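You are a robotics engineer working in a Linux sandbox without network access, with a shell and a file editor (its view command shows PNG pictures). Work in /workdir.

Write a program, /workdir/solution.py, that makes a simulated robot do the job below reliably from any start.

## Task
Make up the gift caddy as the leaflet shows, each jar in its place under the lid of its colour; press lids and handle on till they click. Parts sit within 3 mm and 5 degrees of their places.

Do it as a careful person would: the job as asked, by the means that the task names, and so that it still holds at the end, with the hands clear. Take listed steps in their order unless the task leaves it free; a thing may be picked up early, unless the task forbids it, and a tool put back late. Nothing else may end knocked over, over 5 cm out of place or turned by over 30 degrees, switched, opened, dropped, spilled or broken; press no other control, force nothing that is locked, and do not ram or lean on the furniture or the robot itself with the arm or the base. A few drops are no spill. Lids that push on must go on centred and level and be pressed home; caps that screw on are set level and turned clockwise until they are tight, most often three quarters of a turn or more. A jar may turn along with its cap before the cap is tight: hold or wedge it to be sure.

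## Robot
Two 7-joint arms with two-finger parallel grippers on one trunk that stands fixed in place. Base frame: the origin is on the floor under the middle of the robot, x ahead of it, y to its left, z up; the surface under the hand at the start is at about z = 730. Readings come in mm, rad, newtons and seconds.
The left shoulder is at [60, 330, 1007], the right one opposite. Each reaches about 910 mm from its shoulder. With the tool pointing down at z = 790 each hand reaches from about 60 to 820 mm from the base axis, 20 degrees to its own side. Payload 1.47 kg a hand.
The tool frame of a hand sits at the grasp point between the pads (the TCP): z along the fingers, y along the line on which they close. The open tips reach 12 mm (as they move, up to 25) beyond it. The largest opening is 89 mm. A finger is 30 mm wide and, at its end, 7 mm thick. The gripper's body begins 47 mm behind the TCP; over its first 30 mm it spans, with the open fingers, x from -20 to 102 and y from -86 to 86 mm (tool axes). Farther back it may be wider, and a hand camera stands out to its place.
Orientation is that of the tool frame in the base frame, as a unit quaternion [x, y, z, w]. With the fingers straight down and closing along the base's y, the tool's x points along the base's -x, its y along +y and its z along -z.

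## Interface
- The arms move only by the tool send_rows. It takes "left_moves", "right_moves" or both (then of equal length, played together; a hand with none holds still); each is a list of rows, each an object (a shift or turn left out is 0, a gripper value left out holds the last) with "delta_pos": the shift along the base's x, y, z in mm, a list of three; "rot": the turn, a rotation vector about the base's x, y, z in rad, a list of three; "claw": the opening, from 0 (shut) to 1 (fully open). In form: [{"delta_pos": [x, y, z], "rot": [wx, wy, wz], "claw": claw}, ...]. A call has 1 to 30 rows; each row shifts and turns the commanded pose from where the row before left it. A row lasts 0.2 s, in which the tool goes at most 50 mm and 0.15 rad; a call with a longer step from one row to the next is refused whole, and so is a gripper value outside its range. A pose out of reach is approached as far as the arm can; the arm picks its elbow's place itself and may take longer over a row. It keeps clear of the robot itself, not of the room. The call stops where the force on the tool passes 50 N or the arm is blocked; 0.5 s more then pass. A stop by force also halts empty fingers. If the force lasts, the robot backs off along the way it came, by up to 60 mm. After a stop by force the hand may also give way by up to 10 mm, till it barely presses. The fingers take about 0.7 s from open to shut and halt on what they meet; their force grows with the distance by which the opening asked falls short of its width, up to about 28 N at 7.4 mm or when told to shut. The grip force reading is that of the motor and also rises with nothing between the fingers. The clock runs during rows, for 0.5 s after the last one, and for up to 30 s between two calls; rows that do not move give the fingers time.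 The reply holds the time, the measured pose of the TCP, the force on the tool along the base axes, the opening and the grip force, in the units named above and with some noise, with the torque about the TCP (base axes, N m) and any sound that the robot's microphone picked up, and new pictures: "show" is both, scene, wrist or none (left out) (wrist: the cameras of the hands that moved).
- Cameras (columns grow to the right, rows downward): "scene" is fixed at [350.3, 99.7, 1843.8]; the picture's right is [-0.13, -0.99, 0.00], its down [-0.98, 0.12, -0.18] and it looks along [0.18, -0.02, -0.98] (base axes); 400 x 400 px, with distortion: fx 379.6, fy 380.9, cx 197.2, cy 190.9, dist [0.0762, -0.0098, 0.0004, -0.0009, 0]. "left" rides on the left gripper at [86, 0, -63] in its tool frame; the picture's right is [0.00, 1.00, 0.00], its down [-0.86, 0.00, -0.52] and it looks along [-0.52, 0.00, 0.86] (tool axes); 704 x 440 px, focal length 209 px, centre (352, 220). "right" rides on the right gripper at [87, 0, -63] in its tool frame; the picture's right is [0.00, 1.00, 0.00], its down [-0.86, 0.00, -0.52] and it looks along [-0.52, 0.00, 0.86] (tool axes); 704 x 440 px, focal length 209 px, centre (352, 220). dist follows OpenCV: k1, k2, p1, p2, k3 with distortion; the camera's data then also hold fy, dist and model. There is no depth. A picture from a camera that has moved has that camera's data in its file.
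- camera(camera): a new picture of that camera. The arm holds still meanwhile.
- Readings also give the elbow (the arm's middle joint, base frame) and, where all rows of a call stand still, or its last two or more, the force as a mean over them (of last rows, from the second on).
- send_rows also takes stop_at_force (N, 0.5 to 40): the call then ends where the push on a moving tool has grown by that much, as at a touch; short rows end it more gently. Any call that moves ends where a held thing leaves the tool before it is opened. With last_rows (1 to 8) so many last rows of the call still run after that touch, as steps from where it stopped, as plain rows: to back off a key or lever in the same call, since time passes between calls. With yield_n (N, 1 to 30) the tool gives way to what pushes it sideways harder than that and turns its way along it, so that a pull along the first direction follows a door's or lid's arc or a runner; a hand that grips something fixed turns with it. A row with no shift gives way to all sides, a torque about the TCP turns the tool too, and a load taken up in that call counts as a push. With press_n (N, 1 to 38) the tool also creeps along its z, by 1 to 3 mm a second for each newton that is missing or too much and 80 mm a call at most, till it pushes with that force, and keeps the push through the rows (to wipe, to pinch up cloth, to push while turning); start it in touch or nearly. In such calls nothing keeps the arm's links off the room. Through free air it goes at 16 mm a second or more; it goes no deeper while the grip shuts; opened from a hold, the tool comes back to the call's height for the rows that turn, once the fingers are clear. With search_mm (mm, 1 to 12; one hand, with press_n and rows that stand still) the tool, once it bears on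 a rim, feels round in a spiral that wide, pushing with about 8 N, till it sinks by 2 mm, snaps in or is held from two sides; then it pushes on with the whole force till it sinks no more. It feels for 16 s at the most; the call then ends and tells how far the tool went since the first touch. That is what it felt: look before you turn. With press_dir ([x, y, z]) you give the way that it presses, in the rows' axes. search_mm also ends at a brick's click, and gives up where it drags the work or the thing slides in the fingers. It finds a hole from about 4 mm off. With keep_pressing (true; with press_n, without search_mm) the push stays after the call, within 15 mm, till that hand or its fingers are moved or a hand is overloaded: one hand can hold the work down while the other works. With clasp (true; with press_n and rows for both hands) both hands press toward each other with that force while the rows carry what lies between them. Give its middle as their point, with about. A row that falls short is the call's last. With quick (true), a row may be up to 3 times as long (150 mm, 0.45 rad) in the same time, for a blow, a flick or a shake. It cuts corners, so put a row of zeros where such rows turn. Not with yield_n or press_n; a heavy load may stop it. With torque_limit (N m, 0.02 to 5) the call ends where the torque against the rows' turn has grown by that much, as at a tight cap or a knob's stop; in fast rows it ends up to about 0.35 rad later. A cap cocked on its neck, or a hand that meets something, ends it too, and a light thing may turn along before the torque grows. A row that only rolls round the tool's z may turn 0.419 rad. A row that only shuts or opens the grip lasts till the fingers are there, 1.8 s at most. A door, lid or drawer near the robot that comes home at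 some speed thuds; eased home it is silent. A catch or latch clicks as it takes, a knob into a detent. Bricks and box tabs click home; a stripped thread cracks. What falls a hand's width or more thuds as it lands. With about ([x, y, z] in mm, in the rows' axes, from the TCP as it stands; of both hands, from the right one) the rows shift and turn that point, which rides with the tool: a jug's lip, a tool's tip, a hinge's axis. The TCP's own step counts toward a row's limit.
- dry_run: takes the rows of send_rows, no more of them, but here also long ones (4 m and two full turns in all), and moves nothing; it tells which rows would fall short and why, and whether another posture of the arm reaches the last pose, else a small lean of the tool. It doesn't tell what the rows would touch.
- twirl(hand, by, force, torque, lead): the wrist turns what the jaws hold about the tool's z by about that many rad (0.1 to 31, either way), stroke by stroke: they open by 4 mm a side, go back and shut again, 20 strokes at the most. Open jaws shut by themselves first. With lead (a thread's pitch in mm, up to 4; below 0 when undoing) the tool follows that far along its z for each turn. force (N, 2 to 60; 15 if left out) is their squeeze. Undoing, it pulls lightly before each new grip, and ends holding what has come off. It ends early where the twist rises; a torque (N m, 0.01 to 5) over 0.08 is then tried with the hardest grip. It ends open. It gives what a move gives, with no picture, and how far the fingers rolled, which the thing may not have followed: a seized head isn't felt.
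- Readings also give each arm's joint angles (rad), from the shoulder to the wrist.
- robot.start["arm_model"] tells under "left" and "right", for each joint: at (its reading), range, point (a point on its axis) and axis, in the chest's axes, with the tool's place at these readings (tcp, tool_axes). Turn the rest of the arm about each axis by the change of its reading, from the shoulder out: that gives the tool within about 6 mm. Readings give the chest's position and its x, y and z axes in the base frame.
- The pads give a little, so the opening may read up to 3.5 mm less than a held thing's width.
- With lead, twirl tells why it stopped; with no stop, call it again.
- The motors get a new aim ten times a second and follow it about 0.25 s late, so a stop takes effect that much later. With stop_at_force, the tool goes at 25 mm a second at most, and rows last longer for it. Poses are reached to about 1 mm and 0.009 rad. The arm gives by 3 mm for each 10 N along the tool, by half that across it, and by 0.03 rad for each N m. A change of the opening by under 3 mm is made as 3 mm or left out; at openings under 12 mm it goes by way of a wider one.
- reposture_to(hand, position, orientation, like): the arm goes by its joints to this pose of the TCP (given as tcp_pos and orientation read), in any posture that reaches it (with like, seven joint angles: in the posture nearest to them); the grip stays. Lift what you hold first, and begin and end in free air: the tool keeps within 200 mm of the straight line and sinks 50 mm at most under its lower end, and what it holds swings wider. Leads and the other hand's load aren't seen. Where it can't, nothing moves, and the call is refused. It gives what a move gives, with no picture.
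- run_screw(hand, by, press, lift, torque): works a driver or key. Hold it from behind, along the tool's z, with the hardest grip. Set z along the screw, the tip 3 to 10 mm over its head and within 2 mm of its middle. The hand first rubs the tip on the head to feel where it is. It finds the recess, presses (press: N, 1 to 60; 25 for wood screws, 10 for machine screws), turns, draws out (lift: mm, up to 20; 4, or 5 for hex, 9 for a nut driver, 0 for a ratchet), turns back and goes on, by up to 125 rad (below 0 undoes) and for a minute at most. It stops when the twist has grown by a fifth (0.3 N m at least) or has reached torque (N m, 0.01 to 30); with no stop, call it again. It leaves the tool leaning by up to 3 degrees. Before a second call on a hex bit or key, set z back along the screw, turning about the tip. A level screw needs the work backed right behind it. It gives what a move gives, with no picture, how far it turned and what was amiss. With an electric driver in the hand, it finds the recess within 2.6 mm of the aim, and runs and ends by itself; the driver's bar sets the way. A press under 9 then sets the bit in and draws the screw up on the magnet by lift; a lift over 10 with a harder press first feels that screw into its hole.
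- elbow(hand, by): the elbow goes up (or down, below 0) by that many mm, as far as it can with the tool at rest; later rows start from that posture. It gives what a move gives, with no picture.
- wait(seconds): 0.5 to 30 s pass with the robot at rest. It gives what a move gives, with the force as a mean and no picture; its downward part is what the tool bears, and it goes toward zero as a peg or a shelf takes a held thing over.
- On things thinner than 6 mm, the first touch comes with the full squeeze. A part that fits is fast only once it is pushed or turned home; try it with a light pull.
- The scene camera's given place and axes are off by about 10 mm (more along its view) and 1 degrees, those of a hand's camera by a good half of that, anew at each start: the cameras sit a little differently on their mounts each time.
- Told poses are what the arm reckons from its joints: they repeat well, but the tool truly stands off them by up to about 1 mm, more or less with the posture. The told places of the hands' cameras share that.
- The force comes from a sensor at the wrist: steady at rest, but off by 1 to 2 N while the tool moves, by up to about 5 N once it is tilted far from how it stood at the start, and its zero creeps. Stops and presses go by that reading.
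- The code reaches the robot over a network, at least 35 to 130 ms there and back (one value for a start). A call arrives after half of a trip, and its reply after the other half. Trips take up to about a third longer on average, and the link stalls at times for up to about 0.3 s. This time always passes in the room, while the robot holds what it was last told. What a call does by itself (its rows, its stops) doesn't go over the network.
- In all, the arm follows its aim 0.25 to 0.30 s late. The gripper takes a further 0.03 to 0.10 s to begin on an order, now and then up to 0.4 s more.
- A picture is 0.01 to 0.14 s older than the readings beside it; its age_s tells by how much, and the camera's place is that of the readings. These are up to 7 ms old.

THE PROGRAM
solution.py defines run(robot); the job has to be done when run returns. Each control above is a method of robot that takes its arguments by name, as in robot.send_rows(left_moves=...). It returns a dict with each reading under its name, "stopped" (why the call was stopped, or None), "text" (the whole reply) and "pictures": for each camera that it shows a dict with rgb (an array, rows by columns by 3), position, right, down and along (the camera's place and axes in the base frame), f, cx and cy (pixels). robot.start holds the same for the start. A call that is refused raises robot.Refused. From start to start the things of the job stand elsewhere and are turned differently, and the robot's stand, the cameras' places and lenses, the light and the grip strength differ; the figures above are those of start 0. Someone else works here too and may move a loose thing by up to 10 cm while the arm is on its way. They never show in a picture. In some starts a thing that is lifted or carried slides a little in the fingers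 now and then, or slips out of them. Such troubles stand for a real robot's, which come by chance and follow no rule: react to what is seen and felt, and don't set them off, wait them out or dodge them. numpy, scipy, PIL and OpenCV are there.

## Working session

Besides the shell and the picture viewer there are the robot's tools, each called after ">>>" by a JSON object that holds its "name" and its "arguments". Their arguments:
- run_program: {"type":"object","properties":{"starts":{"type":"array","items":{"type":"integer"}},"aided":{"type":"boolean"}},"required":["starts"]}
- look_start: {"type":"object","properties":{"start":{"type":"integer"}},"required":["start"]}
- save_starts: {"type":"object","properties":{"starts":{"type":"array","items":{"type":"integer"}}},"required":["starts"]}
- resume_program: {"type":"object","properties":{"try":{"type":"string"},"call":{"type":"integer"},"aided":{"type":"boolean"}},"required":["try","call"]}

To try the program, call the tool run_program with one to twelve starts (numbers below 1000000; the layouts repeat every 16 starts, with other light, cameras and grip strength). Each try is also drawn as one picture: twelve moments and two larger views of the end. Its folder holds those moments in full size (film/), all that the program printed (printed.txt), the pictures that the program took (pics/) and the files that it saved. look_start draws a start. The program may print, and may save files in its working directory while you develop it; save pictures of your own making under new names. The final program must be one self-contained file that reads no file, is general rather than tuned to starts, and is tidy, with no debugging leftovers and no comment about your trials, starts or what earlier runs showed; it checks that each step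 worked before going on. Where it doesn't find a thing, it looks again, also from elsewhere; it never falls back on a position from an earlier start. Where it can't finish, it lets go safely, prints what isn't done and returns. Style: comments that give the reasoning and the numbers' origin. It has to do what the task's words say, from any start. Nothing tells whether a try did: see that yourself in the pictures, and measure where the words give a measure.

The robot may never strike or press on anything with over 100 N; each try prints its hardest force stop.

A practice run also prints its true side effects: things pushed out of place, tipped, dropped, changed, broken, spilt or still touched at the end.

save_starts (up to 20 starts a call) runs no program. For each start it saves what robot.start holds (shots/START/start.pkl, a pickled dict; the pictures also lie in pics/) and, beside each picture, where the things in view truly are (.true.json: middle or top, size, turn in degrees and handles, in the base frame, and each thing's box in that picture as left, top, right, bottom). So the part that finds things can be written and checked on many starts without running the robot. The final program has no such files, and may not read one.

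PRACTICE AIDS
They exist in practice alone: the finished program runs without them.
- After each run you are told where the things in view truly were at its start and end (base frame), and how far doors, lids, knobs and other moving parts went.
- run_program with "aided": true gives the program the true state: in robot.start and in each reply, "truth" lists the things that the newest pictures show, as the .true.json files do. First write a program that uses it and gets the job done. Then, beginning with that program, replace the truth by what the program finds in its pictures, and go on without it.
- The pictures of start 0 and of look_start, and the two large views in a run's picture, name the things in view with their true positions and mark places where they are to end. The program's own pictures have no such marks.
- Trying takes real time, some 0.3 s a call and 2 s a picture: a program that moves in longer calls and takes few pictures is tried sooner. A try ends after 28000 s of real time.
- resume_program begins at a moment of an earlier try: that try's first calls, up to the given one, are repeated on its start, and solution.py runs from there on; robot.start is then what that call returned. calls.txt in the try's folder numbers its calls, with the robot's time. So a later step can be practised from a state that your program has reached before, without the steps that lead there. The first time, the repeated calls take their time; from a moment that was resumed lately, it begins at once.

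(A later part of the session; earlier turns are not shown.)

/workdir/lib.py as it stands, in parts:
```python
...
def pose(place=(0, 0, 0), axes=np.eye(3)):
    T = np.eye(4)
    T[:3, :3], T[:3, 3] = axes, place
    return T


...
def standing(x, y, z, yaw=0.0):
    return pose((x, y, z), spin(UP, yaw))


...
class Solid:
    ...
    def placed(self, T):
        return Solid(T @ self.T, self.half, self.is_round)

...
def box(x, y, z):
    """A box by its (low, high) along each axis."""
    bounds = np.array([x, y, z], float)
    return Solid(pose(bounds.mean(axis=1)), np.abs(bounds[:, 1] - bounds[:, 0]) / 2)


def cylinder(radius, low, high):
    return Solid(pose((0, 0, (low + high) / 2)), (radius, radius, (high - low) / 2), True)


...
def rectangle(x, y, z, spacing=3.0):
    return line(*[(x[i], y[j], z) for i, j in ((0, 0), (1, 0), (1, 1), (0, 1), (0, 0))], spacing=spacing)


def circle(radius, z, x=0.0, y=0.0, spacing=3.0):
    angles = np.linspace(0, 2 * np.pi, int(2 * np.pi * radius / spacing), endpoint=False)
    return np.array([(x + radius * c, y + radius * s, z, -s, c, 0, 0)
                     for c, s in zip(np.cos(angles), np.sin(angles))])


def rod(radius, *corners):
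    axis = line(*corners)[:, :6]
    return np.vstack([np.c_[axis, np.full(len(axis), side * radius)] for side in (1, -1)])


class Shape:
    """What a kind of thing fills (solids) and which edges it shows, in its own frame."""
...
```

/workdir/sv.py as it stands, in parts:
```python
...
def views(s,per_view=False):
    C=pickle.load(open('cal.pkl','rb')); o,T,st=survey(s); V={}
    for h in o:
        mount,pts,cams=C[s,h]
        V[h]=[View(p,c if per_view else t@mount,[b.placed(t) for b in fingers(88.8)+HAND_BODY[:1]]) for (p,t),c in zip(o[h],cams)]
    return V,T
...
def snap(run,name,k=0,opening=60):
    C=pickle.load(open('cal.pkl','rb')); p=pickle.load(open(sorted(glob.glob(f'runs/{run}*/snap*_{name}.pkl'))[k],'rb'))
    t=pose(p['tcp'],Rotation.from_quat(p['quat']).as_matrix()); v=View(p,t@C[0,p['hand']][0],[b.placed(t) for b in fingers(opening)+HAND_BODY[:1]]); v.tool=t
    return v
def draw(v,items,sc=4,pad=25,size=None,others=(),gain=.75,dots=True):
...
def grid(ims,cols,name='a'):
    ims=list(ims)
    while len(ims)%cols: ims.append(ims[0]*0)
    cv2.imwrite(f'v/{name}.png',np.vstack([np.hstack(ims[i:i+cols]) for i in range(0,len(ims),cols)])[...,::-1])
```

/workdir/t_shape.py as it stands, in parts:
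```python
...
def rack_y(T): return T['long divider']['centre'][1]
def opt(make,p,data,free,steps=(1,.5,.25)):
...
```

```bash
cd /workdir && cat src/30_solids.py src/35_kit.py src/40_hand.py src/50_vision.py
```

```text
# ---------------------------------------------------------------- solids and shapes

class Solid:
    """A box, or a cylinder along its own z, given by its pose and half sizes."""

    def __init__(self, T, half, is_round=False):
        self.T, self.half, self.is_round = T, np.array(half, float), is_round
        self.reach = np.linalg.norm(half)

    def placed(self, T):
        return Solid(T @ self.T, self.half, self.is_round)

    def distance(self, points):
        """How far each point lies outside (below 0: inside)."""
        p = np.abs((points - self.T[:3, 3]) @ self.T[:3, :3])
        if self.is_round:
            over = np.c_[np.hypot(p[:, 0], p[:, 1]), p[:, 2]] - self.half[1:]
        else:
            over = p - self.half
        return np.linalg.norm(np.maximum(over, 0), axis=1) + np.minimum(over.max(axis=1), 0)

    def hides(self, eye, points, grow=0.0):
        """Whether the solid, grown by some mm, cuts the line from the eye to each point."""
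        half = self.half + grow
        start = (eye - self.T[:3, 3]) @ self.T[:3, :3]
        way = (points - eye) @ self.T[:3, :3] + 1e-9
        a, b = (-half - start) / way, (half - start) / way
        enter, leave = np.minimum(a, b), np.maximum(a, b)
        if self.is_round:
            speed = (way[:, :2] ** 2).sum(axis=1)
            nearest = -(way[:, :2] @ start[:2]) / speed
            inside = nearest ** 2 - (start[:2] @ start[:2] - half[0] ** 2) / speed
            chord = np.where(inside > 0, np.sqrt(np.abs(inside)), -1.0)
            enter[:, 0], leave[:, 0] = nearest - chord, nearest + chord
        return np.maximum(enter.max(axis=1), 0) < np.minimum(leave.min(axis=1), 1)

    def skin(self, spacing):
        """Points all over the surface of a box."""
        steps = [np.linspace(-1, 1, int(2 * h / spacing) + 2) for h in self.half]
        grid = np.array(list(itertools.product(*steps)))
        return carry(self.T, grid[np.abs(grid).max(axis=1) == 1] * self.half)


def box(x, y, z):
    """A box by its (low, high) along each axis."""
    bounds = np.array([x, y, z], float)
    return Solid(pose(bounds.mean(axis=1)), np.abs(bounds[:, 1] - bounds[:, 0]) / 2)


def cylinder(radius, low, high):
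    return Solid(pose((0, 0, (low + high) / 2)), (radius, radius, (high - low) / 2), True)


# An edge is a table with a row every few mm: a point, the direction of the edge there, and a
# radius. With a radius the row stands for the outline of a rod round that line, which lies
# elsewhere for each viewpoint; the radius's sign tells the side.

def line(*corners, spacing=3.0):
    rows = []
    for a, b in zip(np.array(corners[:-1], float), np.array(corners[1:], float)):
        count = max(1, int(np.linalg.norm(b - a) / spacing))
        rows += [np.r_[a + (b - a) * (i + 0.5) / count, unit(b - a), 0] for i in range(count)]
    return np.array(rows)


def rectangle(x, y, z, spacing=3.0):
    return line(*[(x[i], y[j], z) for i, j in ((0, 0), (1, 0), (1, 1), (0, 1), (0, 0))], spacing=spacing)


def circle(radius, z, x=0.0, y=0.0, spacing=3.0):
    angles = np.linspace(0, 2 * np.pi, int(2 * np.pi * radius / spacing), endpoint=False)
    return np.array([(x + radius * c, y + radius * s, z, -s, c, 0, 0)
                     for c, s in zip(np.cos(angles), np.sin(angles))])


def rod(radius, *corners):
    axis = line(*corners)[:, :6]
    return np.vstack([np.c_[axis, np.full(len(axis), side * radius)] for side in (1, -1)])


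class Shape:
    """What a kind of thing fills (solids) and which edges it shows, in its own frame."""

    def __init__(self, solids, edges):
        self.solids, self.edges = solids, np.vstack(edges)

    def at(self, T):
        return [solid.placed(T) for solid in self.solids]


# ---------------------------------------------------------------- the kit
# Each thing's frame has its origin in the middle of its underside, z up. Flat parts run along
# their x. The caddy's x points away from its card pocket. Sizes are measured on the parts.

TABLE = 730.0


def plate(length, thick, height, *notches, from_top=True):
    """A flat part on edge; each notch is 5 mm wide and reaches half way through its height."""
    a, b = length / 2, thick / 2
    ends = [-a] + [x + side * 2.5 for x in notches for side in (-1, 1)] + [a]
    cut, whole = (height, 0) if from_top else (0, height)
    edges = [line((x, -b, z), (x, b, z), spacing=1) for x in (-a, a) for z in (0, height)]
    for y in (-b, b):
        edges += [line((-a, y, cut), (-a, y, whole), (a, y, whole), (a, y, cut))]
        edges += [line((x0, y, cut), (x1, y, cut)) for x0, x1 in zip(ends[::2], ends[1::2])]
        edges += [line((x, y, cut), (x, y, height / 2)) for x in ends[1:-1]]
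    return Shape([box((-a, a), (-b, b), (0, height))], edges)


LONG_DIVIDER = plate(210, 4, 40, -36, 36)
SHORT_DIVIDER = plate(138, 4, 40, 0, from_top=False)
CARD = plate(70, 3, 68)

FLOOR, RIM = 6.0, 46.0          # heights of the caddy's floor and of its walls
SOCKET_Y, SOCKET_TOP = 123.0, 40.0
CADDY = Shape(
    [box((-76, 76), (-112, 112), (0, FLOOR))]
    + [box((s * 70, s * 76), (-112, 112), (0, RIM)) for s in (1, -1)]
    + [box((-76, 76), (s * 106, s * 112), (0, RIM)) for s in (1, -1)]
    + [box((-11, 11), (s * 112, s * 134), (0, SOCKET_TOP)) for s in (1, -1)],
    [rectangle((-76, 76), (-112, 112), RIM), rectangle((-70, 70), (-106, 106), RIM),
     rectangle((-76, 76), (-112, 112), 0, spacing=6)]
    + [line((x, y, 0), (x, y, RIM)) for x in (-76, 76) for y in (-112, 112)]
    + [line((-11, s * 112, SOCKET_TOP), (-11, s * 134, SOCKET_TOP), (11, s * 134, SOCKET_TOP),
            (11, s * 112, SOCKET_TOP)) for s in (1, -1)]
    + [circle(5.8, SOCKET_TOP, y=s * SOCKET_Y) for s in (1, -1)])

JAR_RADIUS, JAR_HEIGHT, NECK_RADIUS = 27.0, 70.0, 24.5
BAND = (30.0, 56.0)             # the coloured label round the clear jar
JAR = Shape([cylinder(JAR_RADIUS, 0, 58), cylinder(NECK_RADIUS, 58, JAR_HEIGHT)],
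            [circle(JAR_RADIUS, BAND[0]), circle(JAR_RADIUS, BAND[1]), circle(NECK_RADIUS, JAR_HEIGHT, spacing=2),
             rod(JAR_RADIUS, (0, 0, BAND[0]), (0, 0, BAND[1]))])

LID_RADIUS, LID_HEIGHT = 29.0, 14.0
# The lid's upper edge is rounded, so its outline lies a little inside.
LID = Shape([cylinder(LID_RADIUS, 0, 12), cylinder(28, 12, 13.5)],
            [circle(28.3, 13.5, spacing=2), circle(LID_RADIUS, 0.3)])


# ---------------------------------------------------------------- the hand (tool frame)

WIDE_OPEN = 88.8
PAD_WIDTH = 30.0


def tip_length(opening):
    """How far the tips reach beyond the TCP: they swing on 55 mm links, from 12 mm to 25 mm."""
    return np.sqrt(55 ** 2 - (opening / 2 - 8.9) ** 2) - 29.8


def fingers(opening):
    """Each finger as boxes: its 7 mm end, its shank, and the links that flare out behind it."""
    tip, inner = tip_length(opening), opening / 2
    steps = ((0, 12, 7), (12, 42, 14), (42, 60, 30), (60, 85, 45))   # from, to behind the tip; thickness
    return [box((-15, 15), (side * inner, side * (inner + thick)), (tip - back, tip - front))
            for side in (1, -1) for front, back, thick in steps]


HAND_BODY = [
    box((-26, 32), (-55, 55), (-90, -44)),       # housing, front part
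    box((-38, 40), (-48, 48), (-190, -90)),      # housing, back part and flange
    box((-58, -33), (-19, 19), (-121, -81)),     # cable box
]
HAND_CAMERA = box((40, 114), (-46, 46), (-102, -60))

# The outline of the open fingers' ends as the hand's own camera sees it. Their edges are rounded,
# so it lies a little inside the boxes above.
FINGER_OUTLINE = Shape([], [edge for s in (1, -1) for edge in (
    line((-11, s * 45.8, 12.2), (11, s * 45.8, 12.2), spacing=1),
    line((-15, s * 44.85, 7), (-15, s * 44.85, -20), spacing=1),
    line((15, s * 47.5, 10.2), (15, s * 50, 10.2), spacing=0.3),
    line((15, s * 52.1, 8), (15, s * 52.1, 2), spacing=0.5))])


# ---------------------------------------------------------------- pictures and edge fitting

def lookup(image, pixels):
    """Bilinear values of an image at an array of (column, row) places."""
    flat = pixels.reshape(-1, 2).astype(np.float32)
    # remap takes a table with fewer than 32767 rows and columns.
    table = np.resize(flat, (len(flat) // 512 + 1, 512, 2))
    values = cv2.remap(image, table, None, cv2.INTER_LINEAR, borderMode=cv2.BORDER_REPLICATE)
    return values.reshape(-1, *image.shape[2:])[:len(flat)].reshape(*pixels.shape[:-1], *image.shape[2:])


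class View:
    """A hand camera's picture, the camera's pose, and the parts of the hand that stand in it."""

    def __init__(self, picture, camera, blind=()):
        self.rgb, self.camera, self.blind = picture["rgb"], camera, list(blind)
        self.focal = picture["f"]
        # The told centre counts from the picture's corner, array indices from the first pixel's middle.
        self.centre = np.array([picture["cx"], picture["cy"]]) - 0.5
        self.smooth = cv2.GaussianBlur(self.rgb.astype(np.float32), (0, 0), 0.6)

    @property
    def eye(self):
        return self.camera[:3, 3]

    def project(self, points):
        local = (points - self.eye) @ self.camera[:3, :3]
        return self.centre + self.focal * local[..., :2] / np.maximum(local[..., 2:], 1e-3)

    def rays(self, pixels):
        """Unit rays through pixels, in the camera's own axes."""
        return unit(np.c_[(pixels - self.centre) / self.focal, np.ones(len(pixels))])

    def shows(self, points, others=()):
        pixels = self.project(points)
        seen = ((pixels > 3) & (pixels < np.array(self.rgb.shape[1::-1]) - 4)).all(axis=1)
        for solids, grow in ((self.blind, 1.5), (others, -0.4)):
            for solid in solids:
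                seen[seen] = ~solid.hides(self.eye, points[seen], grow)
        return seen

    def outline(self, edges, T):
        """Where the rows of an edge table lie for this view (base frame), and their directions."""
        points, ways, radii = carry(T, edges[:, :3]), edges[:, 3:6] @ T[:3, :3].T, edges[:, 6:]
        across = np.cross(ways, points - self.eye)
        away = np.linalg.norm(across, axis=1, keepdims=True)
        return points + radii * unit(across) / np.sqrt(np.maximum(1 - (radii / away) ** 2, 0.1)), ways


def nudge(freedom, amounts, pivot):
    """A small change of pose along the named freedoms (mm, degrees), turning about the pivot."""
    change = dict.fromkeys(("x", "y", "z", "roll", "pitch", "yaw"), 0.0)
    change.update(zip(freedom, amounts))
    values = np.array(list(change.values()))
    R = Rotation.from_rotvec(np.radians(values[3:])).as_matrix()
    return pose(values[:3] + pivot - R @ pivot, R)


PROFILE_STEP = 0.5      # pixels
FAINT_EDGE = 0.035      # change of colour per pixel, as a share of the brightness, that counts half


def edge_profiles(shape, T, views, freedom, pivot, others, width):
    """For each visible edge point: how strong an edge the picture shows at each offset across
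    it, and how many pixels it moves that way per unit of each freedom."""
    offsets = np.arange(-width, width + 0.1, PROFILE_STEP)
    solids = shape.at(T) + list(others)
    strengths, slopes = [np.zeros((0, len(offsets) - 2))], [np.zeros((0, len(freedom)))]
    for view in views:
        points, ways = view.outline(shape.edges, T)
        along = view.project(points + ways) - view.project(points)
        # An edge seen nearly end-on covers too few pixels to count.
        seen = view.shows(points, solids) & (np.linalg.norm(along, axis=1) > 0.2)
        if not seen.any():
            continue
        pixels, along = view.project(points[seen]), unit(along[seen])
        normals = along[:, ::-1] * (1, -1)
        across = pixels[:, None] + offsets[:, None] * normals[:, None]
        colours = sum(lookup(view.smooth, across + step * along[:, None]) for step in (-1, 0, 1)) / 3
        change = np.linalg.norm(colours[:, 2:] - colours[:, :-2], axis=2) / (2 * PROFILE_STEP)
        strengths.append(change / (np.linalg.norm(colours, axis=2).mean(axis=1, keepdims=True) + 60))
        moved = [view.project(view.outline(shape.edges[seen], T @ nudge(freedom, step, pivot))[0])
                 for step in 0.1 * np.eye(len(freedom))]
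        slopes.append(np.array([((m - pixels) * normals).sum(axis=1) / 0.1 for m in moved]).T)
    return np.vstack(strengths), np.vstack(slopes)


def best_on_grid(strengths, slopes, spans):
    """The change of pose, each freedom within its span, that lays the most points on edges."""
    pace = np.sqrt((slopes ** 2).mean(axis=0)) + 1e-6
    # Steps of about 0.8 pixels, but no more than some 10000 trials in all.
    most = int(10000 ** (1 / len(spans))) // 2
    counts = np.clip(np.ceil(spans * pace / 0.8), 1, most).astype(int)
    trials = np.array(list(itertools.product(*[np.linspace(-s, s, 2 * n + 1) for s, n in zip(spans, counts)])))
    thin = slice(None, None, len(slopes) // 500 + 1)
    scores = strengths[thin] / (strengths[thin] + FAINT_EDGE)
    columns = np.rint(trials @ slopes[thin].T / PROFILE_STEP).astype(int) + scores.shape[1] // 2
    total = scores[np.arange(len(scores)), np.clip(columns, 0, scores.shape[1] - 1)].mean(axis=1)
    # Of two equally good poses take the one nearer the guess.
    return trials[np.argmax(total - 0.01 * ((trials / spans) ** 2).sum(axis=1))]


def nearest_peaks(strengths):
    """Offset (pixels) and trust (0 to 1) of the edge that lies nearest the middle of each profile."""
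    left, mid, right = strengths[:, :-2], strengths[:, 1:-1], strengths[:, 2:]
    offsets = (np.arange(mid.shape[1]) - mid.shape[1] // 2) * PROFILE_STEP
    trust = (mid >= left) * (mid > right) * mid ** 2 / (mid ** 2 + FAINT_EDGE ** 2)
    pick = np.arange(len(mid)), np.argmax(trust / (1 + offsets ** 2), axis=1)
    summit = (right - left) / (2 * (2 * mid - left - right) + 1e-9) * PROFILE_STEP
    return np.where(trust[pick] > 0, offsets[pick[1]] + summit[pick], 0), trust[pick]


def fit(shape, T, views, spans, others=(), pivot=np.zeros(3)):
    """Lays a shape's edges on the pictures' edges. spans tells, by freedom in the shape's own
    frame, how far the pose may be off. Gives the pose and its support: the share of the edges
    in view that the pictures bear out, 0 if too little is in view."""
    freedom, spans = list(spans), np.array(list(spans.values()), float)
    strengths, slopes = edge_profiles(shape, T, views, freedom, pivot, others, 2)
    if len(slopes) < 12:
        return T, 0.0
    width = min(40, int(np.percentile(np.abs(slopes) @ spans, 90)) + 2)
    amounts = best_on_grid(*edge_profiles(shape, T, views, freedom, pivot, others, width), spans)
    for tolerance in (1.0, 0.7, 0.5, 0.5):
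        strengths, slopes = edge_profiles(shape, T @ nudge(freedom, amounts, pivot), views, freedom, pivot, others, 3)
        if len(slopes) < 12:
            return T, 0.0
        offsets, trust = nearest_peaks(strengths)
        weights = trust / (1 + (offsets / tolerance) ** 2) ** 2
        # A freedom that the pictures hardly show stays near the guess.
        hold = 4 / spans ** 2
        normal = slopes.T @ (slopes * weights[:, None]) + np.diag(hold)
        amounts = amounts + np.linalg.solve(normal, slopes.T @ (weights * offsets) - hold * amounts)
    return T @ nudge(freedom, amounts, pivot), float(np.mean(trust * (np.abs(offsets) < 0.8)))
```

```bash
cd /workdir && cat src/55_calibration.py build.py dev_log.py logs.py sv.py survey_tmp.py; cat t_shape.py
```

```text
# ---------------------------------------------------------------- finding the camera's true mount

def matched_rays(views):
    """Features that two views share: both views' numbers and the ray in each (camera axes)."""
    sift = cv2.SIFT_create(contrastThreshold=0.02, enable_precise_upscale=True)
    found = []
    for view in views:
        keys, codes = sift.detectAndCompute(cv2.cvtColor(view.rgb, cv2.COLOR_RGB2GRAY), None)
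        pixels = np.array([key.pt for key in keys])
        found.append((pixels, np.sqrt(codes / codes.sum(axis=1, keepdims=True))))
    rows = []
    for i, j in itertools.combinations(range(len(views)), 2):
        pairs = cv2.BFMatcher().knnMatch(found[i][1], found[j][1], k=2)
        clear = [(a.queryIdx, a.trainIdx) for a, b in pairs if a.distance < 0.75 * b.distance]
        first, second = np.array(clear, int).reshape(-1, 2).T
        u, v = found[i][0][first], found[j][0][second]
        # What stays at its place in the picture is part of the hand.
        rows.append(np.c_[np.tile((i, j), (len(u), 1)), views[i].rays(u), views[j].rays(v)][
            np.linalg.norm(u - v, axis=1) > 4])
    return np.vstack(rows)


def crossings(cameras, matches):
    """Where each match's two rays pass each other, and the angle (rad) by which they miss."""
    A, B = cameras[matches[:, 0].astype(int)], cameras[matches[:, 1].astype(int)]
    a = np.einsum("nij,nj->ni", A[:, :3, :3], matches[:, 2:5])
    b = np.einsum("nij,nj->ni", B[:, :3, :3], matches[:, 5:8])
    base, normal = B[:, :3, 3] - A[:, :3, 3], np.cross(a, b)
    square = (normal ** 2).sum(axis=1) + 1e-12
    s, t = ((np.cross(base, ray) * normal).sum(axis=1) / square for ray in (b, a))
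    miss = (unit(normal) * base).sum(axis=1) / np.hypot(s, t)
    return A[:, :3, 3] + s[:, None] * a, np.where((s > 60) & (t > 60), miss, 1.0)


def calibrate(pictures, tools, mount):
    """The camera's pose in the tool frame, from pictures taken at the given tool poses with the
    fingers wide open, starting from the told mount. Also gives points of the room, triangulated.

    The room's features, seen from several sides, fix how the camera is turned but only roughly
    where it sits; the fingers, whose size is known, then fix the place to a few tenths of a mm."""
    views = [View(picture, tool @ mount) for picture, tool in zip(pictures, tools)]
    matches = matched_rays(views)
    points, miss = crossings(np.array([view.camera for view in views]), matches)
    matches = matches[(np.abs(miss) < 0.06) & (np.abs(points[:, 2] - TABLE - 150) < 220)]
    # Of all pictures' median only the hand is left sharp.
    median = dict(pictures[0], rgb=np.median([picture["rgb"] for picture in pictures], axis=0))

    def poses(x):
        changes = x.reshape(-1, 6)
        turns = Rotation.from_rotvec(np.radians(changes[:, 3:])).as_matrix()
        own, *slack = [pose(change[:3], turn) for change, turn in zip(changes, turns)]
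        return mount @ own, np.array([tool @ play @ mount @ own for tool, play in zip(tools, slack)])

    def misfit(x, softness, spread):
        pixels = crossings(poses(x)[1], matches)[1] * views[0].focal / softness
        return np.r_[np.sign(pixels) * np.sqrt(np.log1p(pixels ** 2)) * softness / 0.3, x / spread]

    # Each told tool pose may be off by some 0.5 mm and 0.1 degrees of its own.
    play = np.tile([0.5] * 3 + [0.1] * 3, len(tools))
    x = np.zeros(6 + len(play))
    for softness, place_spread, span in ((8, 15, 0), (3, 15, 0), (1, 15, 7), (0.5, 0.1, 2), (0.5, 0.1, 1)):
        spread = np.r_[[place_spread] * 3, [1.0] * 3, play]
        x = least_squares(misfit, x, args=(softness, spread), x_scale=spread, max_nfev=12).x
        if span:
            mount, x[:6] = poses(x)[0], 0
            off, support = fit(FINGER_OUTLINE, pose(), [View(median, mount)], dict(x=span, y=span, z=span))
            mount = shifted(mount, -off[:3, 3])
            DBG.append((off[:3,3],support))
    points, miss = crossings(poses(x)[1], matches)
    return mount, points[np.abs(miss) * views[0].focal < 0.7], poses(x)[1]
DBG=[]
import glob,sys
s=''.join(open(f).read() for f in sorted(glob.glob('src/*.py')))
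open('lib.py','w').write(s)
if len(sys.argv)>1: open('solution.py','w').write(s+(''.join(open(f).read() for f in sys.argv[1:] if f!='final')))


# ---- DEV ONLY: log every call
import pickle as _pk, time as _tm
class _Logged:
    def __init__(s, robot):
        s._r = robot; s.Refused = robot.Refused; s.start = robot.start; s._f = open('log.pkl', 'wb'); s._put('start', {}, robot.start)
    def _put(s, name, kw, r):
        if isinstance(r, dict) and r.get('pictures'):
            r = dict(r, pictures={k: dict(v, rgb=cv2.imencode('.png', v['rgb'])[1]) for k, v in r['pictures'].items()})
        _pk.dump((name, kw, r), s._f); s._f.flush()
    def __getattr__(s, name):
        f = getattr(s._r, name)
        def call(**kw):
            try: r = f(**kw)
            except s.Refused as e:
                s._put(name, kw, 'REFUSED ' + str(e)); print('   REFUSED', name, str(e)[:200]); raise
            s._put(name, kw, r)
            if isinstance(r, dict) and r.get('stopped') and 'changed by' not in r['stopped']: print('   [stop]', r.get('t'), r['stopped'][:150])
            if isinstance(r, dict) and r.get('heard') not in (None, 'snap'): print('   [heard]', r.get('t'), r['heard'])
            return r
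        return call
_run = run
def run(robot):
    np.set_printoptions(precision=2, suppress=True, linewidth=170)
    t = _tm.process_time()
    _run(_Logged(robot))
    print('cpu', round(_tm.process_time() - t))
import pickle,cv2,glob,numpy as np
def load(run):
    d=sorted(glob.glob(f'runs/{run}*'))[-1] if '/' not in run else run
    f=open(d+'/log.pkl','rb'); out=[]
    while True:
        try: n,kw,r=pickle.load(f)
        except (EOFError,pickle.UnpicklingError): break
        if isinstance(r,dict) and r.get('pictures'):
            for v in r['pictures'].values(): v['rgb']=cv2.imdecode(v['rgb'],1)
        out.append((n,kw,r))
    return out
class Refused(Exception): pass
class End(BaseException): pass
class Replay:
    Refused=Refused
    def __init__(s,run,strict=True):
        s.log=load(run); s.start=s.log[0][2]; s.i=0; s.strict=strict
    def __getattr__(s,name):
        def call(**kw):
            s.i+=1
            if s.i>=len(s.log): raise End('log ended')
            n,k,r=s.log[s.i]
            if n!=name: raise End(f'call {s.i}: log has {n}, program called {name}')
            if isinstance(r,str): raise Refused(r)
            return r
        return call
import logs,pickle,glob,numpy as np
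from lib import *
RUNS={s:(f'010_start{s}' if s<3 else f'011_start{s}') for s in range(15)}
def tool_of(r,h): return pose(r[h+'_tcp_pos'],Rotation.from_quat(r[h+'_orientation']).as_matrix())
def cam_of(p): return pose(p['position'],Rotation.from_matrix(np.array([p['right'],p['down'],p['along']]).T).as_matrix())
def survey(s):
    L=logs.load(RUNS[s]); out={'left':[],'right':[]}; T={}
    for n,kw,r in L:
        for t in r.get('truth') or []: T[t['name']+(str(int(t['centre'][0])) if 'short' in t['name'] else '')]=t
        if n=='camera':
            h=kw['camera']
            if h!='scene': out[h].append((r['pictures'][h],tool_of(last,h)))
        else: last=r
    return out,T,L[0][2]
def views(s,per_view=False):
    C=pickle.load(open('cal.pkl','rb')); o,T,st=survey(s); V={}
    for h in o:
        mount,pts,cams=C[s,h]
        V[h]=[View(p,c if per_view else t@mount,[b.placed(t) for b in fingers(88.8)+HAND_BODY[:1]]) for (p,t),c in zip(o[h],cams)]
    return V,T
def strength(view,edges,T,solids):
    p,w=view.outline(edges,T); ok=view.shows(p,solids)
    if not ok.any(): return np.zeros(0)
    p,w=p[ok],w[ok]; px=view.project(p); a=unit(view.project(p+w)-px); n=a[:,::-1]*(1,-1)
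    c1,c2=lookup(view.smooth,px+.5*n),lookup(view.smooth,px-.5*n); g=np.linalg.norm(c1-c2,axis=1)/(np.linalg.norm(c1+c2,axis=1)/2+60)
    return g/(g+.05)
def true_pose(t):
    n=t['name']; c=np.array(t['centre']); yaw=t['yaw']
    if 'caddy' in n:
        T=standing(c[0],c[1],730,yaw+90); return shifted(T,4*T[:3,0])
    return standing(c[0],c[1],t['foot_top_z'][0],yaw)
def snap(run,name,k=0,opening=60):
    C=pickle.load(open('cal.pkl','rb')); p=pickle.load(open(sorted(glob.glob(f'runs/{run}*/snap*_{name}.pkl'))[k],'rb'))
    t=pose(p['tcp'],Rotation.from_quat(p['quat']).as_matrix()); v=View(p,t@C[0,p['hand']][0],[b.placed(t) for b in fingers(opening)+HAND_BODY[:1]]); v.tool=t
    return v
def draw(v,items,sc=4,pad=25,size=None,others=(),gain=.75,dots=True):
    P=np.vstack([v.project(v.outline(sh.edges,T)[0]) for sh,T in items]); lo=np.clip(P.min(0)-pad,0,None).astype(int); hi=np.minimum(P.max(0)+pad,(704,440)).astype(int)
    if (hi-lo).min()<5: return np.zeros((size or 100,size or 100,3),np.uint8)
    if size: sc=size/(hi-lo).max()
    im=cv2.resize((255*(v.rgb[lo[1]:hi[1],lo[0]:hi[0]]/255.)**gain).astype(np.uint8),None,fx=sc,fy=sc,interpolation=cv2.INTER_CUBIC)
    for sh,T in items if dots else []:
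        p=v.outline(sh.edges,T)[0]; ok=v.shows(p,sh.at(T)+list(others))
        for q in (v.project(p[ok])-lo+.5)*sc-.5: cv2.circle(im,tuple((q*16).astype(int)),14,(0,255,255),-1,cv2.LINE_AA,4)
    if size: im=cv2.copyMakeBorder(im[:size,:size],0,max(0,size-im.shape[0]),0,max(0,size-im.shape[1]),0)
    return im
def grid(ims,cols,name='a'):
    ims=list(ims)
    while len(ims)%cols: ims.append(ims[0]*0)
    cv2.imwrite(f'v/{name}.png',np.vstack([np.hstack(ims[i:i+cols]) for i in range(0,len(ims),cols)])[...,::-1])

SURVEY=[((560,250,1090),0,30,0),((700,260,1060),0,48,0),((620,100,1070),-45,25,15),((520,120,1050),-90,10,0),((560,330,1050),55,15,-15),((480,200,1080),-20,38,-18),((600,60,1020),-10,5,0)]
def run(robot):
    L={h:Linkage(robot.start,h) for h in('left','right')}
    def go(h,T):
        q=L[h].posture(T)
        r=robot.reposture_to(hand=h,position=list(T[:3,3]),orientation=list(Rotation.from_matrix(T[:3,:3]).as_quat()),like=list(q))
    park={h:pose((420,s*280,1000),tool_axes(0,10)) for h,s in(('left',1),('right',-1))}
    go('right',park['right']); go('left',park['left'])
    for h,s in(('left',1),('right',-1)):
        for (x,y,z),yaw,tilt,roll in SURVEY:
            R=tool_axes(s*yaw,tilt,s*roll); go(h,pose(np.array([x,s*y,z])-R@[86,0,-64],R)); robot.camera(camera=h)
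        go(h,park[h])
    robot.camera(camera='scene')
from sv import *
np.set_printoptions(precision=2,suppress=True,linewidth=170)
D=[views(s) for s in (0,1,3,4,5,7,8,9,11,12,13,14)]
def rack_y(T): return T['long divider']['centre'][1]
def opt(make,p,data,free,steps=(1,.5,.25)):
    p=dict(p); poses=[G for G,V in data]
    for st in steps:
        sh=make(**p); poses=[fit(sh,G,V,free)[0] for G,V in data] if free else poses
        def sc(q):
            sh=make(**q); return np.mean(np.concatenate([strength(v,sh.edges,G,sh.at(G)) for G,(_,V) in zip(poses,data) for v in V]))
        best=sc(p)
        for it in range(2):
          for k in p:
            for d in (st,-st):
                while True:
                    q=dict(p,**{k:p[k]+d}); s=sc(q)
                    if s>best: best,p=s,q
                    else: break
    print(p,round(best,3),np.mean([(F-G)[:3,3] for F,(G,_) in zip(poses,data)],0),np.std([(F-G)[:3,3] for F,(G,_) in zip(poses,data)],0)); return p
def bend(r,h,a): return [(s*(a-r+r*np.cos(t)),0,h-r+r*np.sin(t)) for s,ts in((-1,np.linspace(0,np.pi/2,5)),(1,np.linspace(np.pi/2,0,5))) for t in ts]
def H(a,h,r,rr,gl,gr):
    B=bend(r,h,a); ring=lambda x:np.array([(x,gr*np.cos(t),h+gr*np.sin(t),0,-np.sin(t),np.cos(t),0) for t in np.arange(0,6.28,.3)])
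    return Shape([Solid(pose((0,0,h),spin(Y,90)),(gr,gr,gl),True)],[rod(rr,(-a,0,45),*B[:5],(-gl,0,h)),rod(rr,(gl,0,h),*B[5:],(a,0,45)),rod(gr,(-gl,0,h),(gl,0,h)),ring(gl),ring(-gl)])
data=[(standing(660,rack_y(T)-370,734),V['right']) for V,T in D]+[(standing(660,-290,734),[snap('004',n,opening=88) for n in('h0','h1','h2','h3')])]*3
opt(H,dict(a=123,h=136,r=30,rr=5,gl=45,gr=8),data,dict(x=3,y=3))
def ST(a,b,h): return Shape([box((-a,a),(-b,b),(0,h)),box((-35,35),(-1.5,1.5),(0,72))],[rectangle((-a,a),(-b,b),0),rectangle((-a,a),(-b,b),h)]+[line((x,y,0),(x,y,h)) for x in(-a,a) for y in(-b,b)])
data=[(standing(810,rack_y(T)+245,730,-90),V['left']) for V,T in D]+[(standing(810,325,730,-90),[snap('004',n,opening=88) for n in('card0','card1')]+[snap('003','card',opening=88)])]*3
opt(ST,dict(a=30,b=12,h=15),data,dict(x=2,y=2))
def BD(a,t): return Shape([box((-35,35),(-1.5,1.5),(0,68))],[line((-a,-1.5,15),(-a,-1.5,t),(a,-1.5,t),(a,-1.5,15))])
data=[(standing(810,325,734,-90),[snap('004','card0',opening=88),snap('003','card',opening=88)])]
for a,t in((33,66),(31,64)): opt(BD,dict(a=a,t=t),data,None,(.25,))
def LD(r,z,r0,z0): return Shape([cylinder(27.5,0,13)],[circle(r,z)]+[circle(r0,z0)])
data=[(true_pose(t),[v for v in V['right']+V['left'] if np.linalg.norm(v.eye-t['centre'])<400]) for V,T in D[:8] for n,t in T.items() if 'lid' in n]
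opt(LD,dict(r=28.3,z=13.5,r0=29,z0=.3),data,dict(x=3,y=3),(.5,.25))
def JR(r,b0,b1,n,h): return Shape([cylinder(r,0,58),cylinder(n,58,h)],[circle(r,b0),circle(r,b1),circle(n,h),rod(r,(0,0,b0),(0,0,b1))])
data=[(true_pose(t),[v for v in V['left'] if np.linalg.norm(v.eye-t['centre'])<400]) for V,T in D[:8] for n,t in T.items() if 'cracker' in n]
opt(JR,dict(r=27,b0=30,b1=56,n=24.5,h=70),data,dict(x=3,y=3),(.5,.25))
```

View /workdir/start0/pics/000_scene.png

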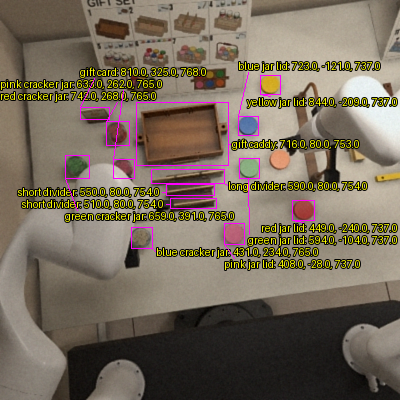

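```bash
cd /workdir && cat > t_show.py <<'E'
from sv import *
import sys
s=int(sys.argv[1]); V,T=views(s)
ims=[v.rgb for v in V['left'][:4]]+[v.rgb for v in V['right'][:2]]
grid(ims,2)
for n,t in T.items(): print(n,t['centre'],t['yaw'],t.get('size'))
E
python t_show.py 2; ls runs | tail -30; ls shots
```

```text
gift caddy [728.0, 65.0, 753.0] 77.0 [268.0, 160.0, 46.0]
long divider [590.0, 30.0, 754.0] -90.0 [210.0, 4.0, 40.0]
short divider510 [510.0, 30.0, 754.0] -90.0 [138.0, 4.0, 40.0]
short divider550 [550.0, 30.0, 754.0] -90.0 [138.0, 4.0, 40.0]
red cracker jar [443.0, 281.0, 765.0] 153.0 [54.0, 54.0, 70.0]
yellow cracker jar [681.0, 279.0, 765.0] 38.0 [54.0, 54.0, 70.0]
green cracker jar [388.0, 385.0, 765.0] 70.0 [54.0, 54.0, 70.0]
pink cracker jar [383.0, 114.0, 765.0] 168.0 [54.0, 54.0, 70.0]
blue cracker jar [567.0, 217.0, 765.0] 82.0 [54.0, 54.0, 70.0]
orange cracker jar [567.0, 388.0, 765.0] 28.0 [54.0, 54.0, 70.0]
gift card [810.0, 275.0, 768.0] -90.0 [70.0, 3.0, 68.0]
red jar lid [620.0, -411.0, 737.0] -90.0 [58.0, 58.0, 14.0]
yellow jar lid [348.0, -103.0, 737.0] -143.0 [58.0, 58.0, 14.0]
green jar lid [724.0, -396.0, 737.0] -96.0 [58.0, 58.0, 14.0]
pink jar lid [840.0, -275.0, 737.0] -7.0 [58.0, 58.0, 14.0]
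blue jar lid [801.0, -164.0, 737.0] 121.0 [58.0, 58.0, 14.0]
002_start4
003_start0
004_start0
005_start0
006_start0
007_start0
008_start0
009_start0
010_start0
010_start1
010_start2
011_start10
011_start11
011_start12
011_start13
011_start14
011_start3
011_start4
011_start5
011_start6
011_start7
011_start8
011_start9
0
1
10
11
12
13
14
15
2
3
4
5
6
7
8
9
```

View /workdir/v/a.png

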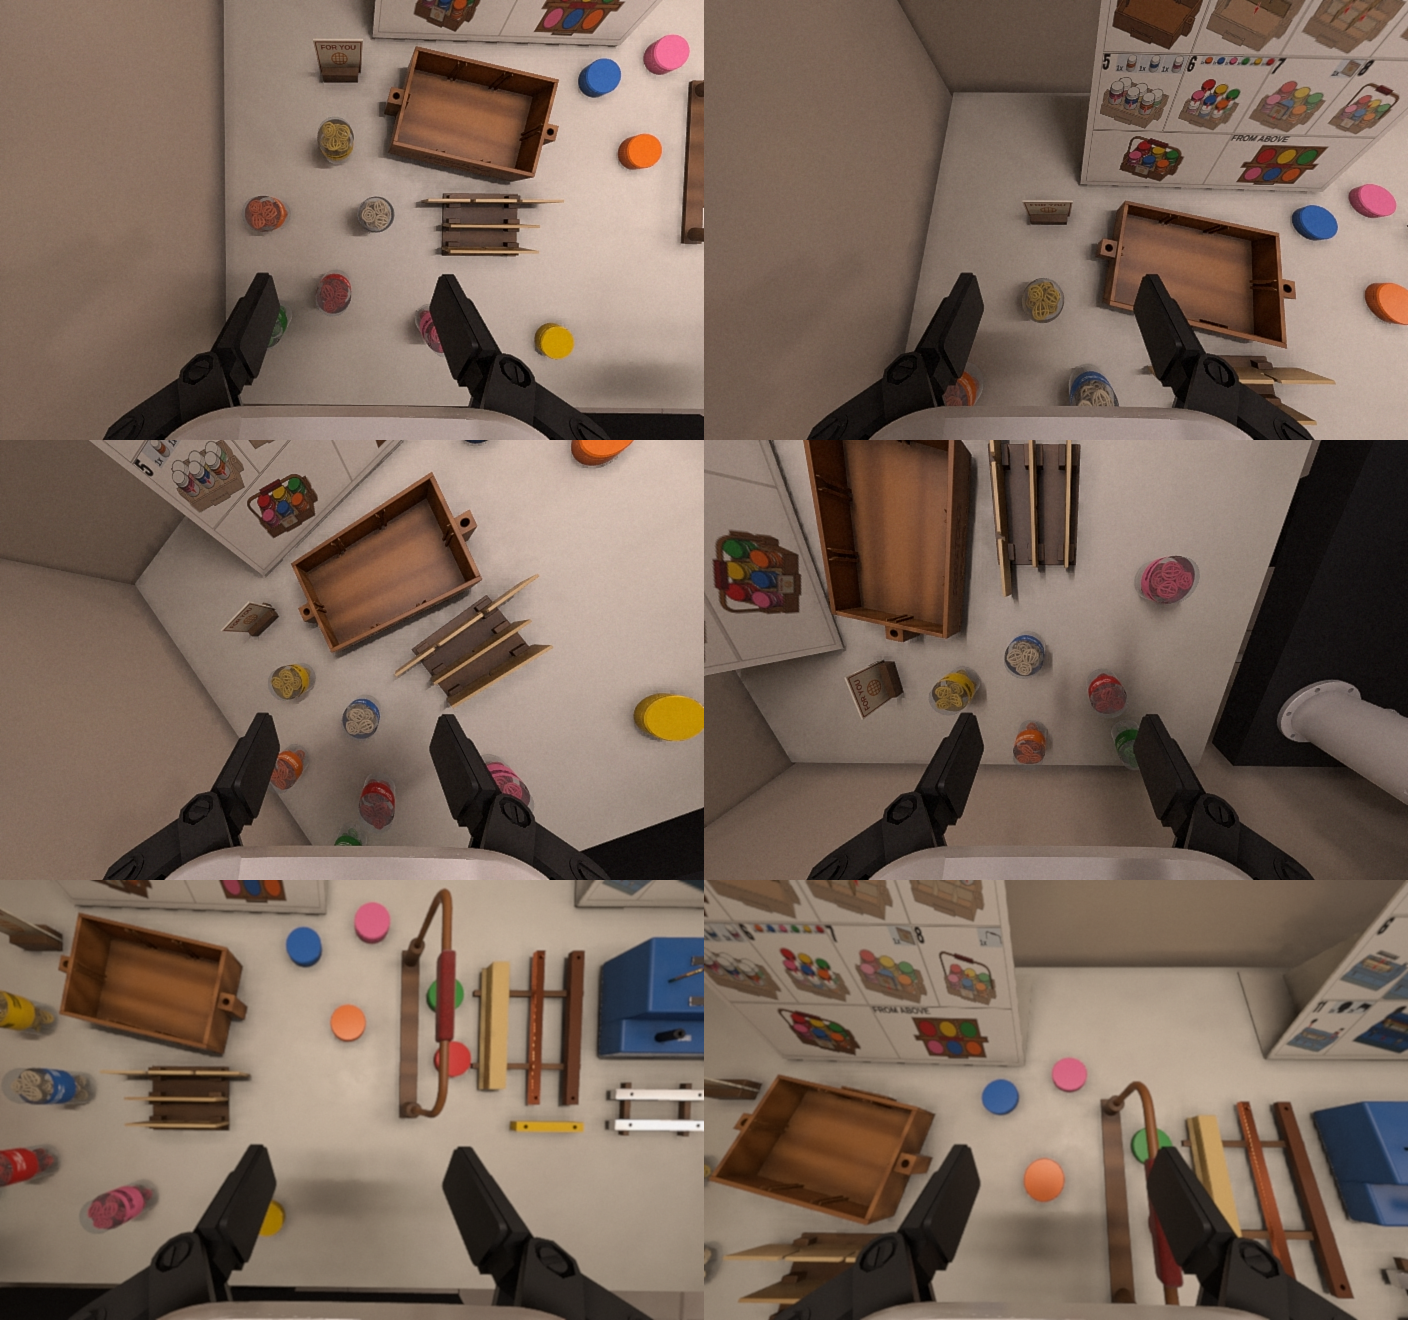

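```bash
cd /workdir && ls runs/009*/ runs/004*/ runs/003*/ | tr '\n' ' '; cat > t_shape2.py <<'E'
from sv import *
np.set_printoptions(precision=2,suppress=True,linewidth=170)
src=open('t_shape.py').read().split("def bend")[0]; exec(src)
def HS(a,b,h,r,t): return Shape([box((-a,a),(-b,b),(0,h))]+[cylinder(r,0,t).placed(pose((s*123,0,0))) for s in(1,-1)],[rectangle((-a,a),(-b,b),0),rectangle((-a,a),(-b,b),h)]+[circle(r,t,x=s*123,spacing=1) for s in(1,-1)]+[rod(r,(s*123,0,h),(s*123,0,t)) for s in (1,-1)])
data=[(standing(660,rack_y(T)-370,730),V['right']) for V,T in D]+[(standing(660,-290,730),[snap('004',n,opening=88) for n in('h0','h1','h2','h3')])]*3
p=opt(HS,dict(a=135,b=14,h=6,r=10,t=40),data,None)
ims=[draw(v,[(HS(**p),data[-1][0])],size=450) for v in data[-1][1]]
def RK(x0,x1,b,h): return Shape([box((x0,x1),(-b,b),(0,h))],[rectangle((x0,x1),(-b,b),0),rectangle((x0,x1),(-b,b),h)])
data=[(standing(550,rack_y(T),730),V['right']+V['left']) for V,T in D]
p=opt(RK,dict(x0=-52,x1=52,b=62,h=4),data,None)
ims+=[draw(v,[(RK(**p),data[0][0])],size=450) for v in (data[0][1][6],data[0][1][10])]
grid(ims,3)
E
python t_shape2.py
```

```text
runs/003_start0/: calls.txt film film.png pics printed.txt snap_000_leaf.pkl snap_001_leafA.pkl snap_002_leafB.pkl snap_003_leafC.pkl snap_004_leafD.pkl snap_005_caddy.pkl snap_006_caddy2.pkl snap_007_rack.pkl snap_008_card.pkl snap_009_jars.pkl snap_010_handle.pkl snap_011_handle2.pkl snap_012_lid.pkl solution.py  runs/004_start0/: calls.txt film film.png pics printed.txt snap_000_r90.pkl snap_001_r180.pkl snap_002_l90.pkl snap_003_l180.pkl snap_004_ov.pkl snap_005_c0.pkl snap_006_c1.pkl snap_007_c2.pkl snap_008_c3.pkl snap_009_c4.pkl snap_010_c5.pkl snap_011_rack0.pkl snap_012_rack1.pkl snap_013_rack2.pkl snap_014_card0.pkl snap_015_card1.pkl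 snap_016_jar0.pkl snap_017_jar1.pkl snap_018_near.pkl snap_019_park.pkl snap_020_ov.pkl snap_021_h0.pkl snap_022_h1.pkl snap_023_h2.pkl snap_024_h3.pkl snap_025_l0.pkl snap_026_c6.pkl snap_027_c7.pkl snap_028_park.pkl snap_029_claw0.5.pkl snap_030_claw0.2.pkl snap_031_claw0.pkl solution.py  runs/009_start0/: calls.txt film film.png pics printed.txt snap_000_doneLidgreen.pkl snap_001_doneLidblue.pkl snap_002_doneLidorange.pkl snap_003_doneLidorange.pkl snap_004_gripCard.pkl snap_005_hovCardL.pkl snap_006_hovCardR.pkl snap_007_hovCard2L.pkl snap_008_hovCard2R.pkl snap_009_doneCardL.pkl snap_010_doneCardR.pkl snap_011_preHan.pkl snap_012_gripHan.pkl snap_013_upHan.pkl snap_014_hovHanL.pkl snap_015_hovHanR.pkl snap_016_inHanL.pkl snap_017_inHanR.pkl snap_018_doneHanL.pkl snap_019_doneHanR.pkl solution.py {'a': 139.75, 'b': 15, 'h': 4, 'r': 11.75, 't': 39.25} 0.69 [0. 0. 0.] [0. 0. 0.]
{'x0': -54, 'x1': 55, 'b': 65.25, 'h': 2.25} 0.713 [0. 0. 0.] [0. 0. 0.]
```

View /workdir/v/a.png

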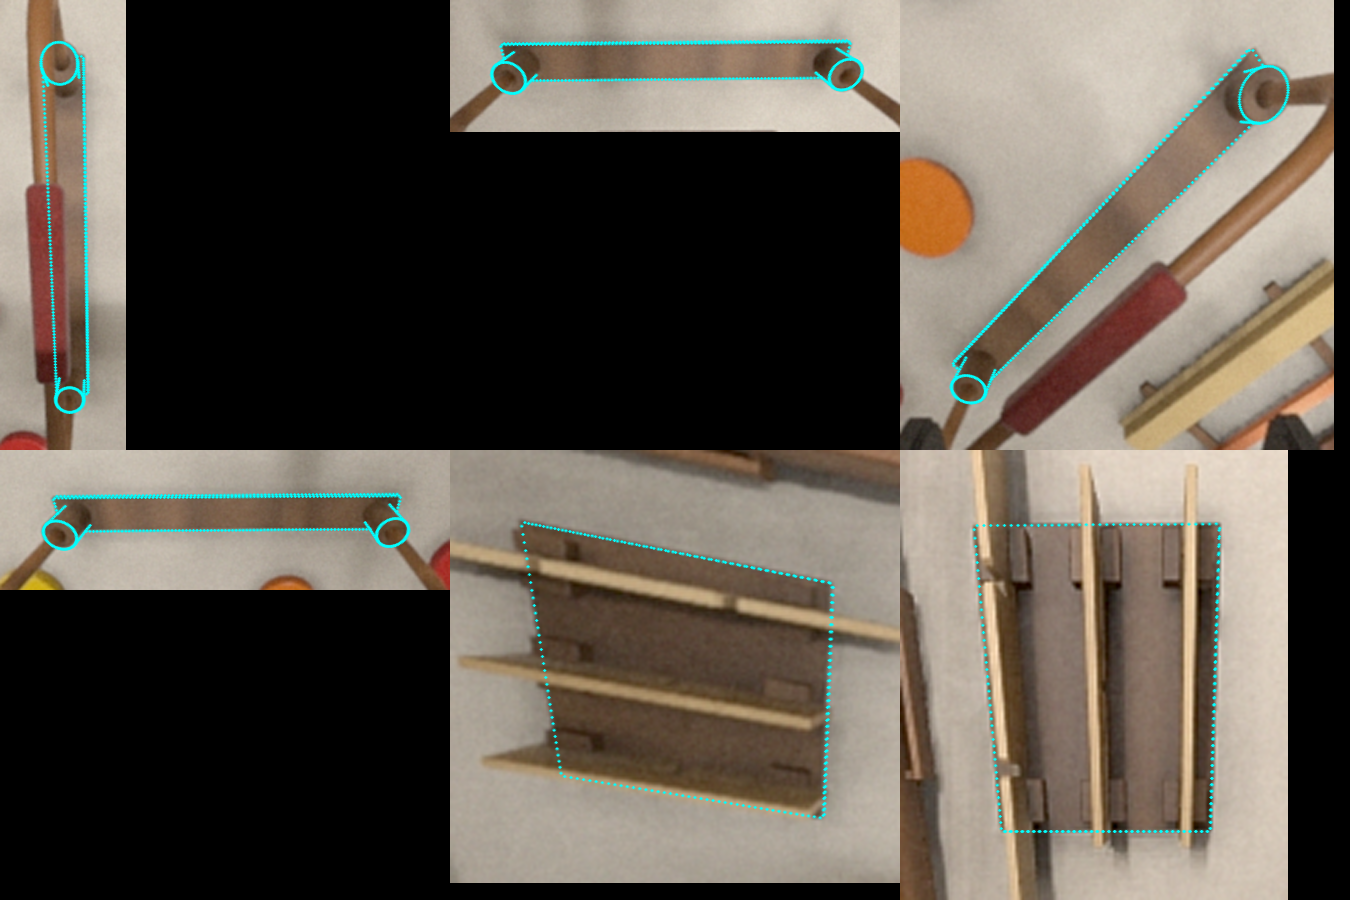

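```bash
cd /workdir && cat > t_tmp.py <<'E'
from sv import *
ims=[snap('009',n).rgb for n in('hovHanL','hovHanR','upHan','hovCard2R')]
grid(ims,2)
E
python t_tmp.py
```

```text
(no output)
```

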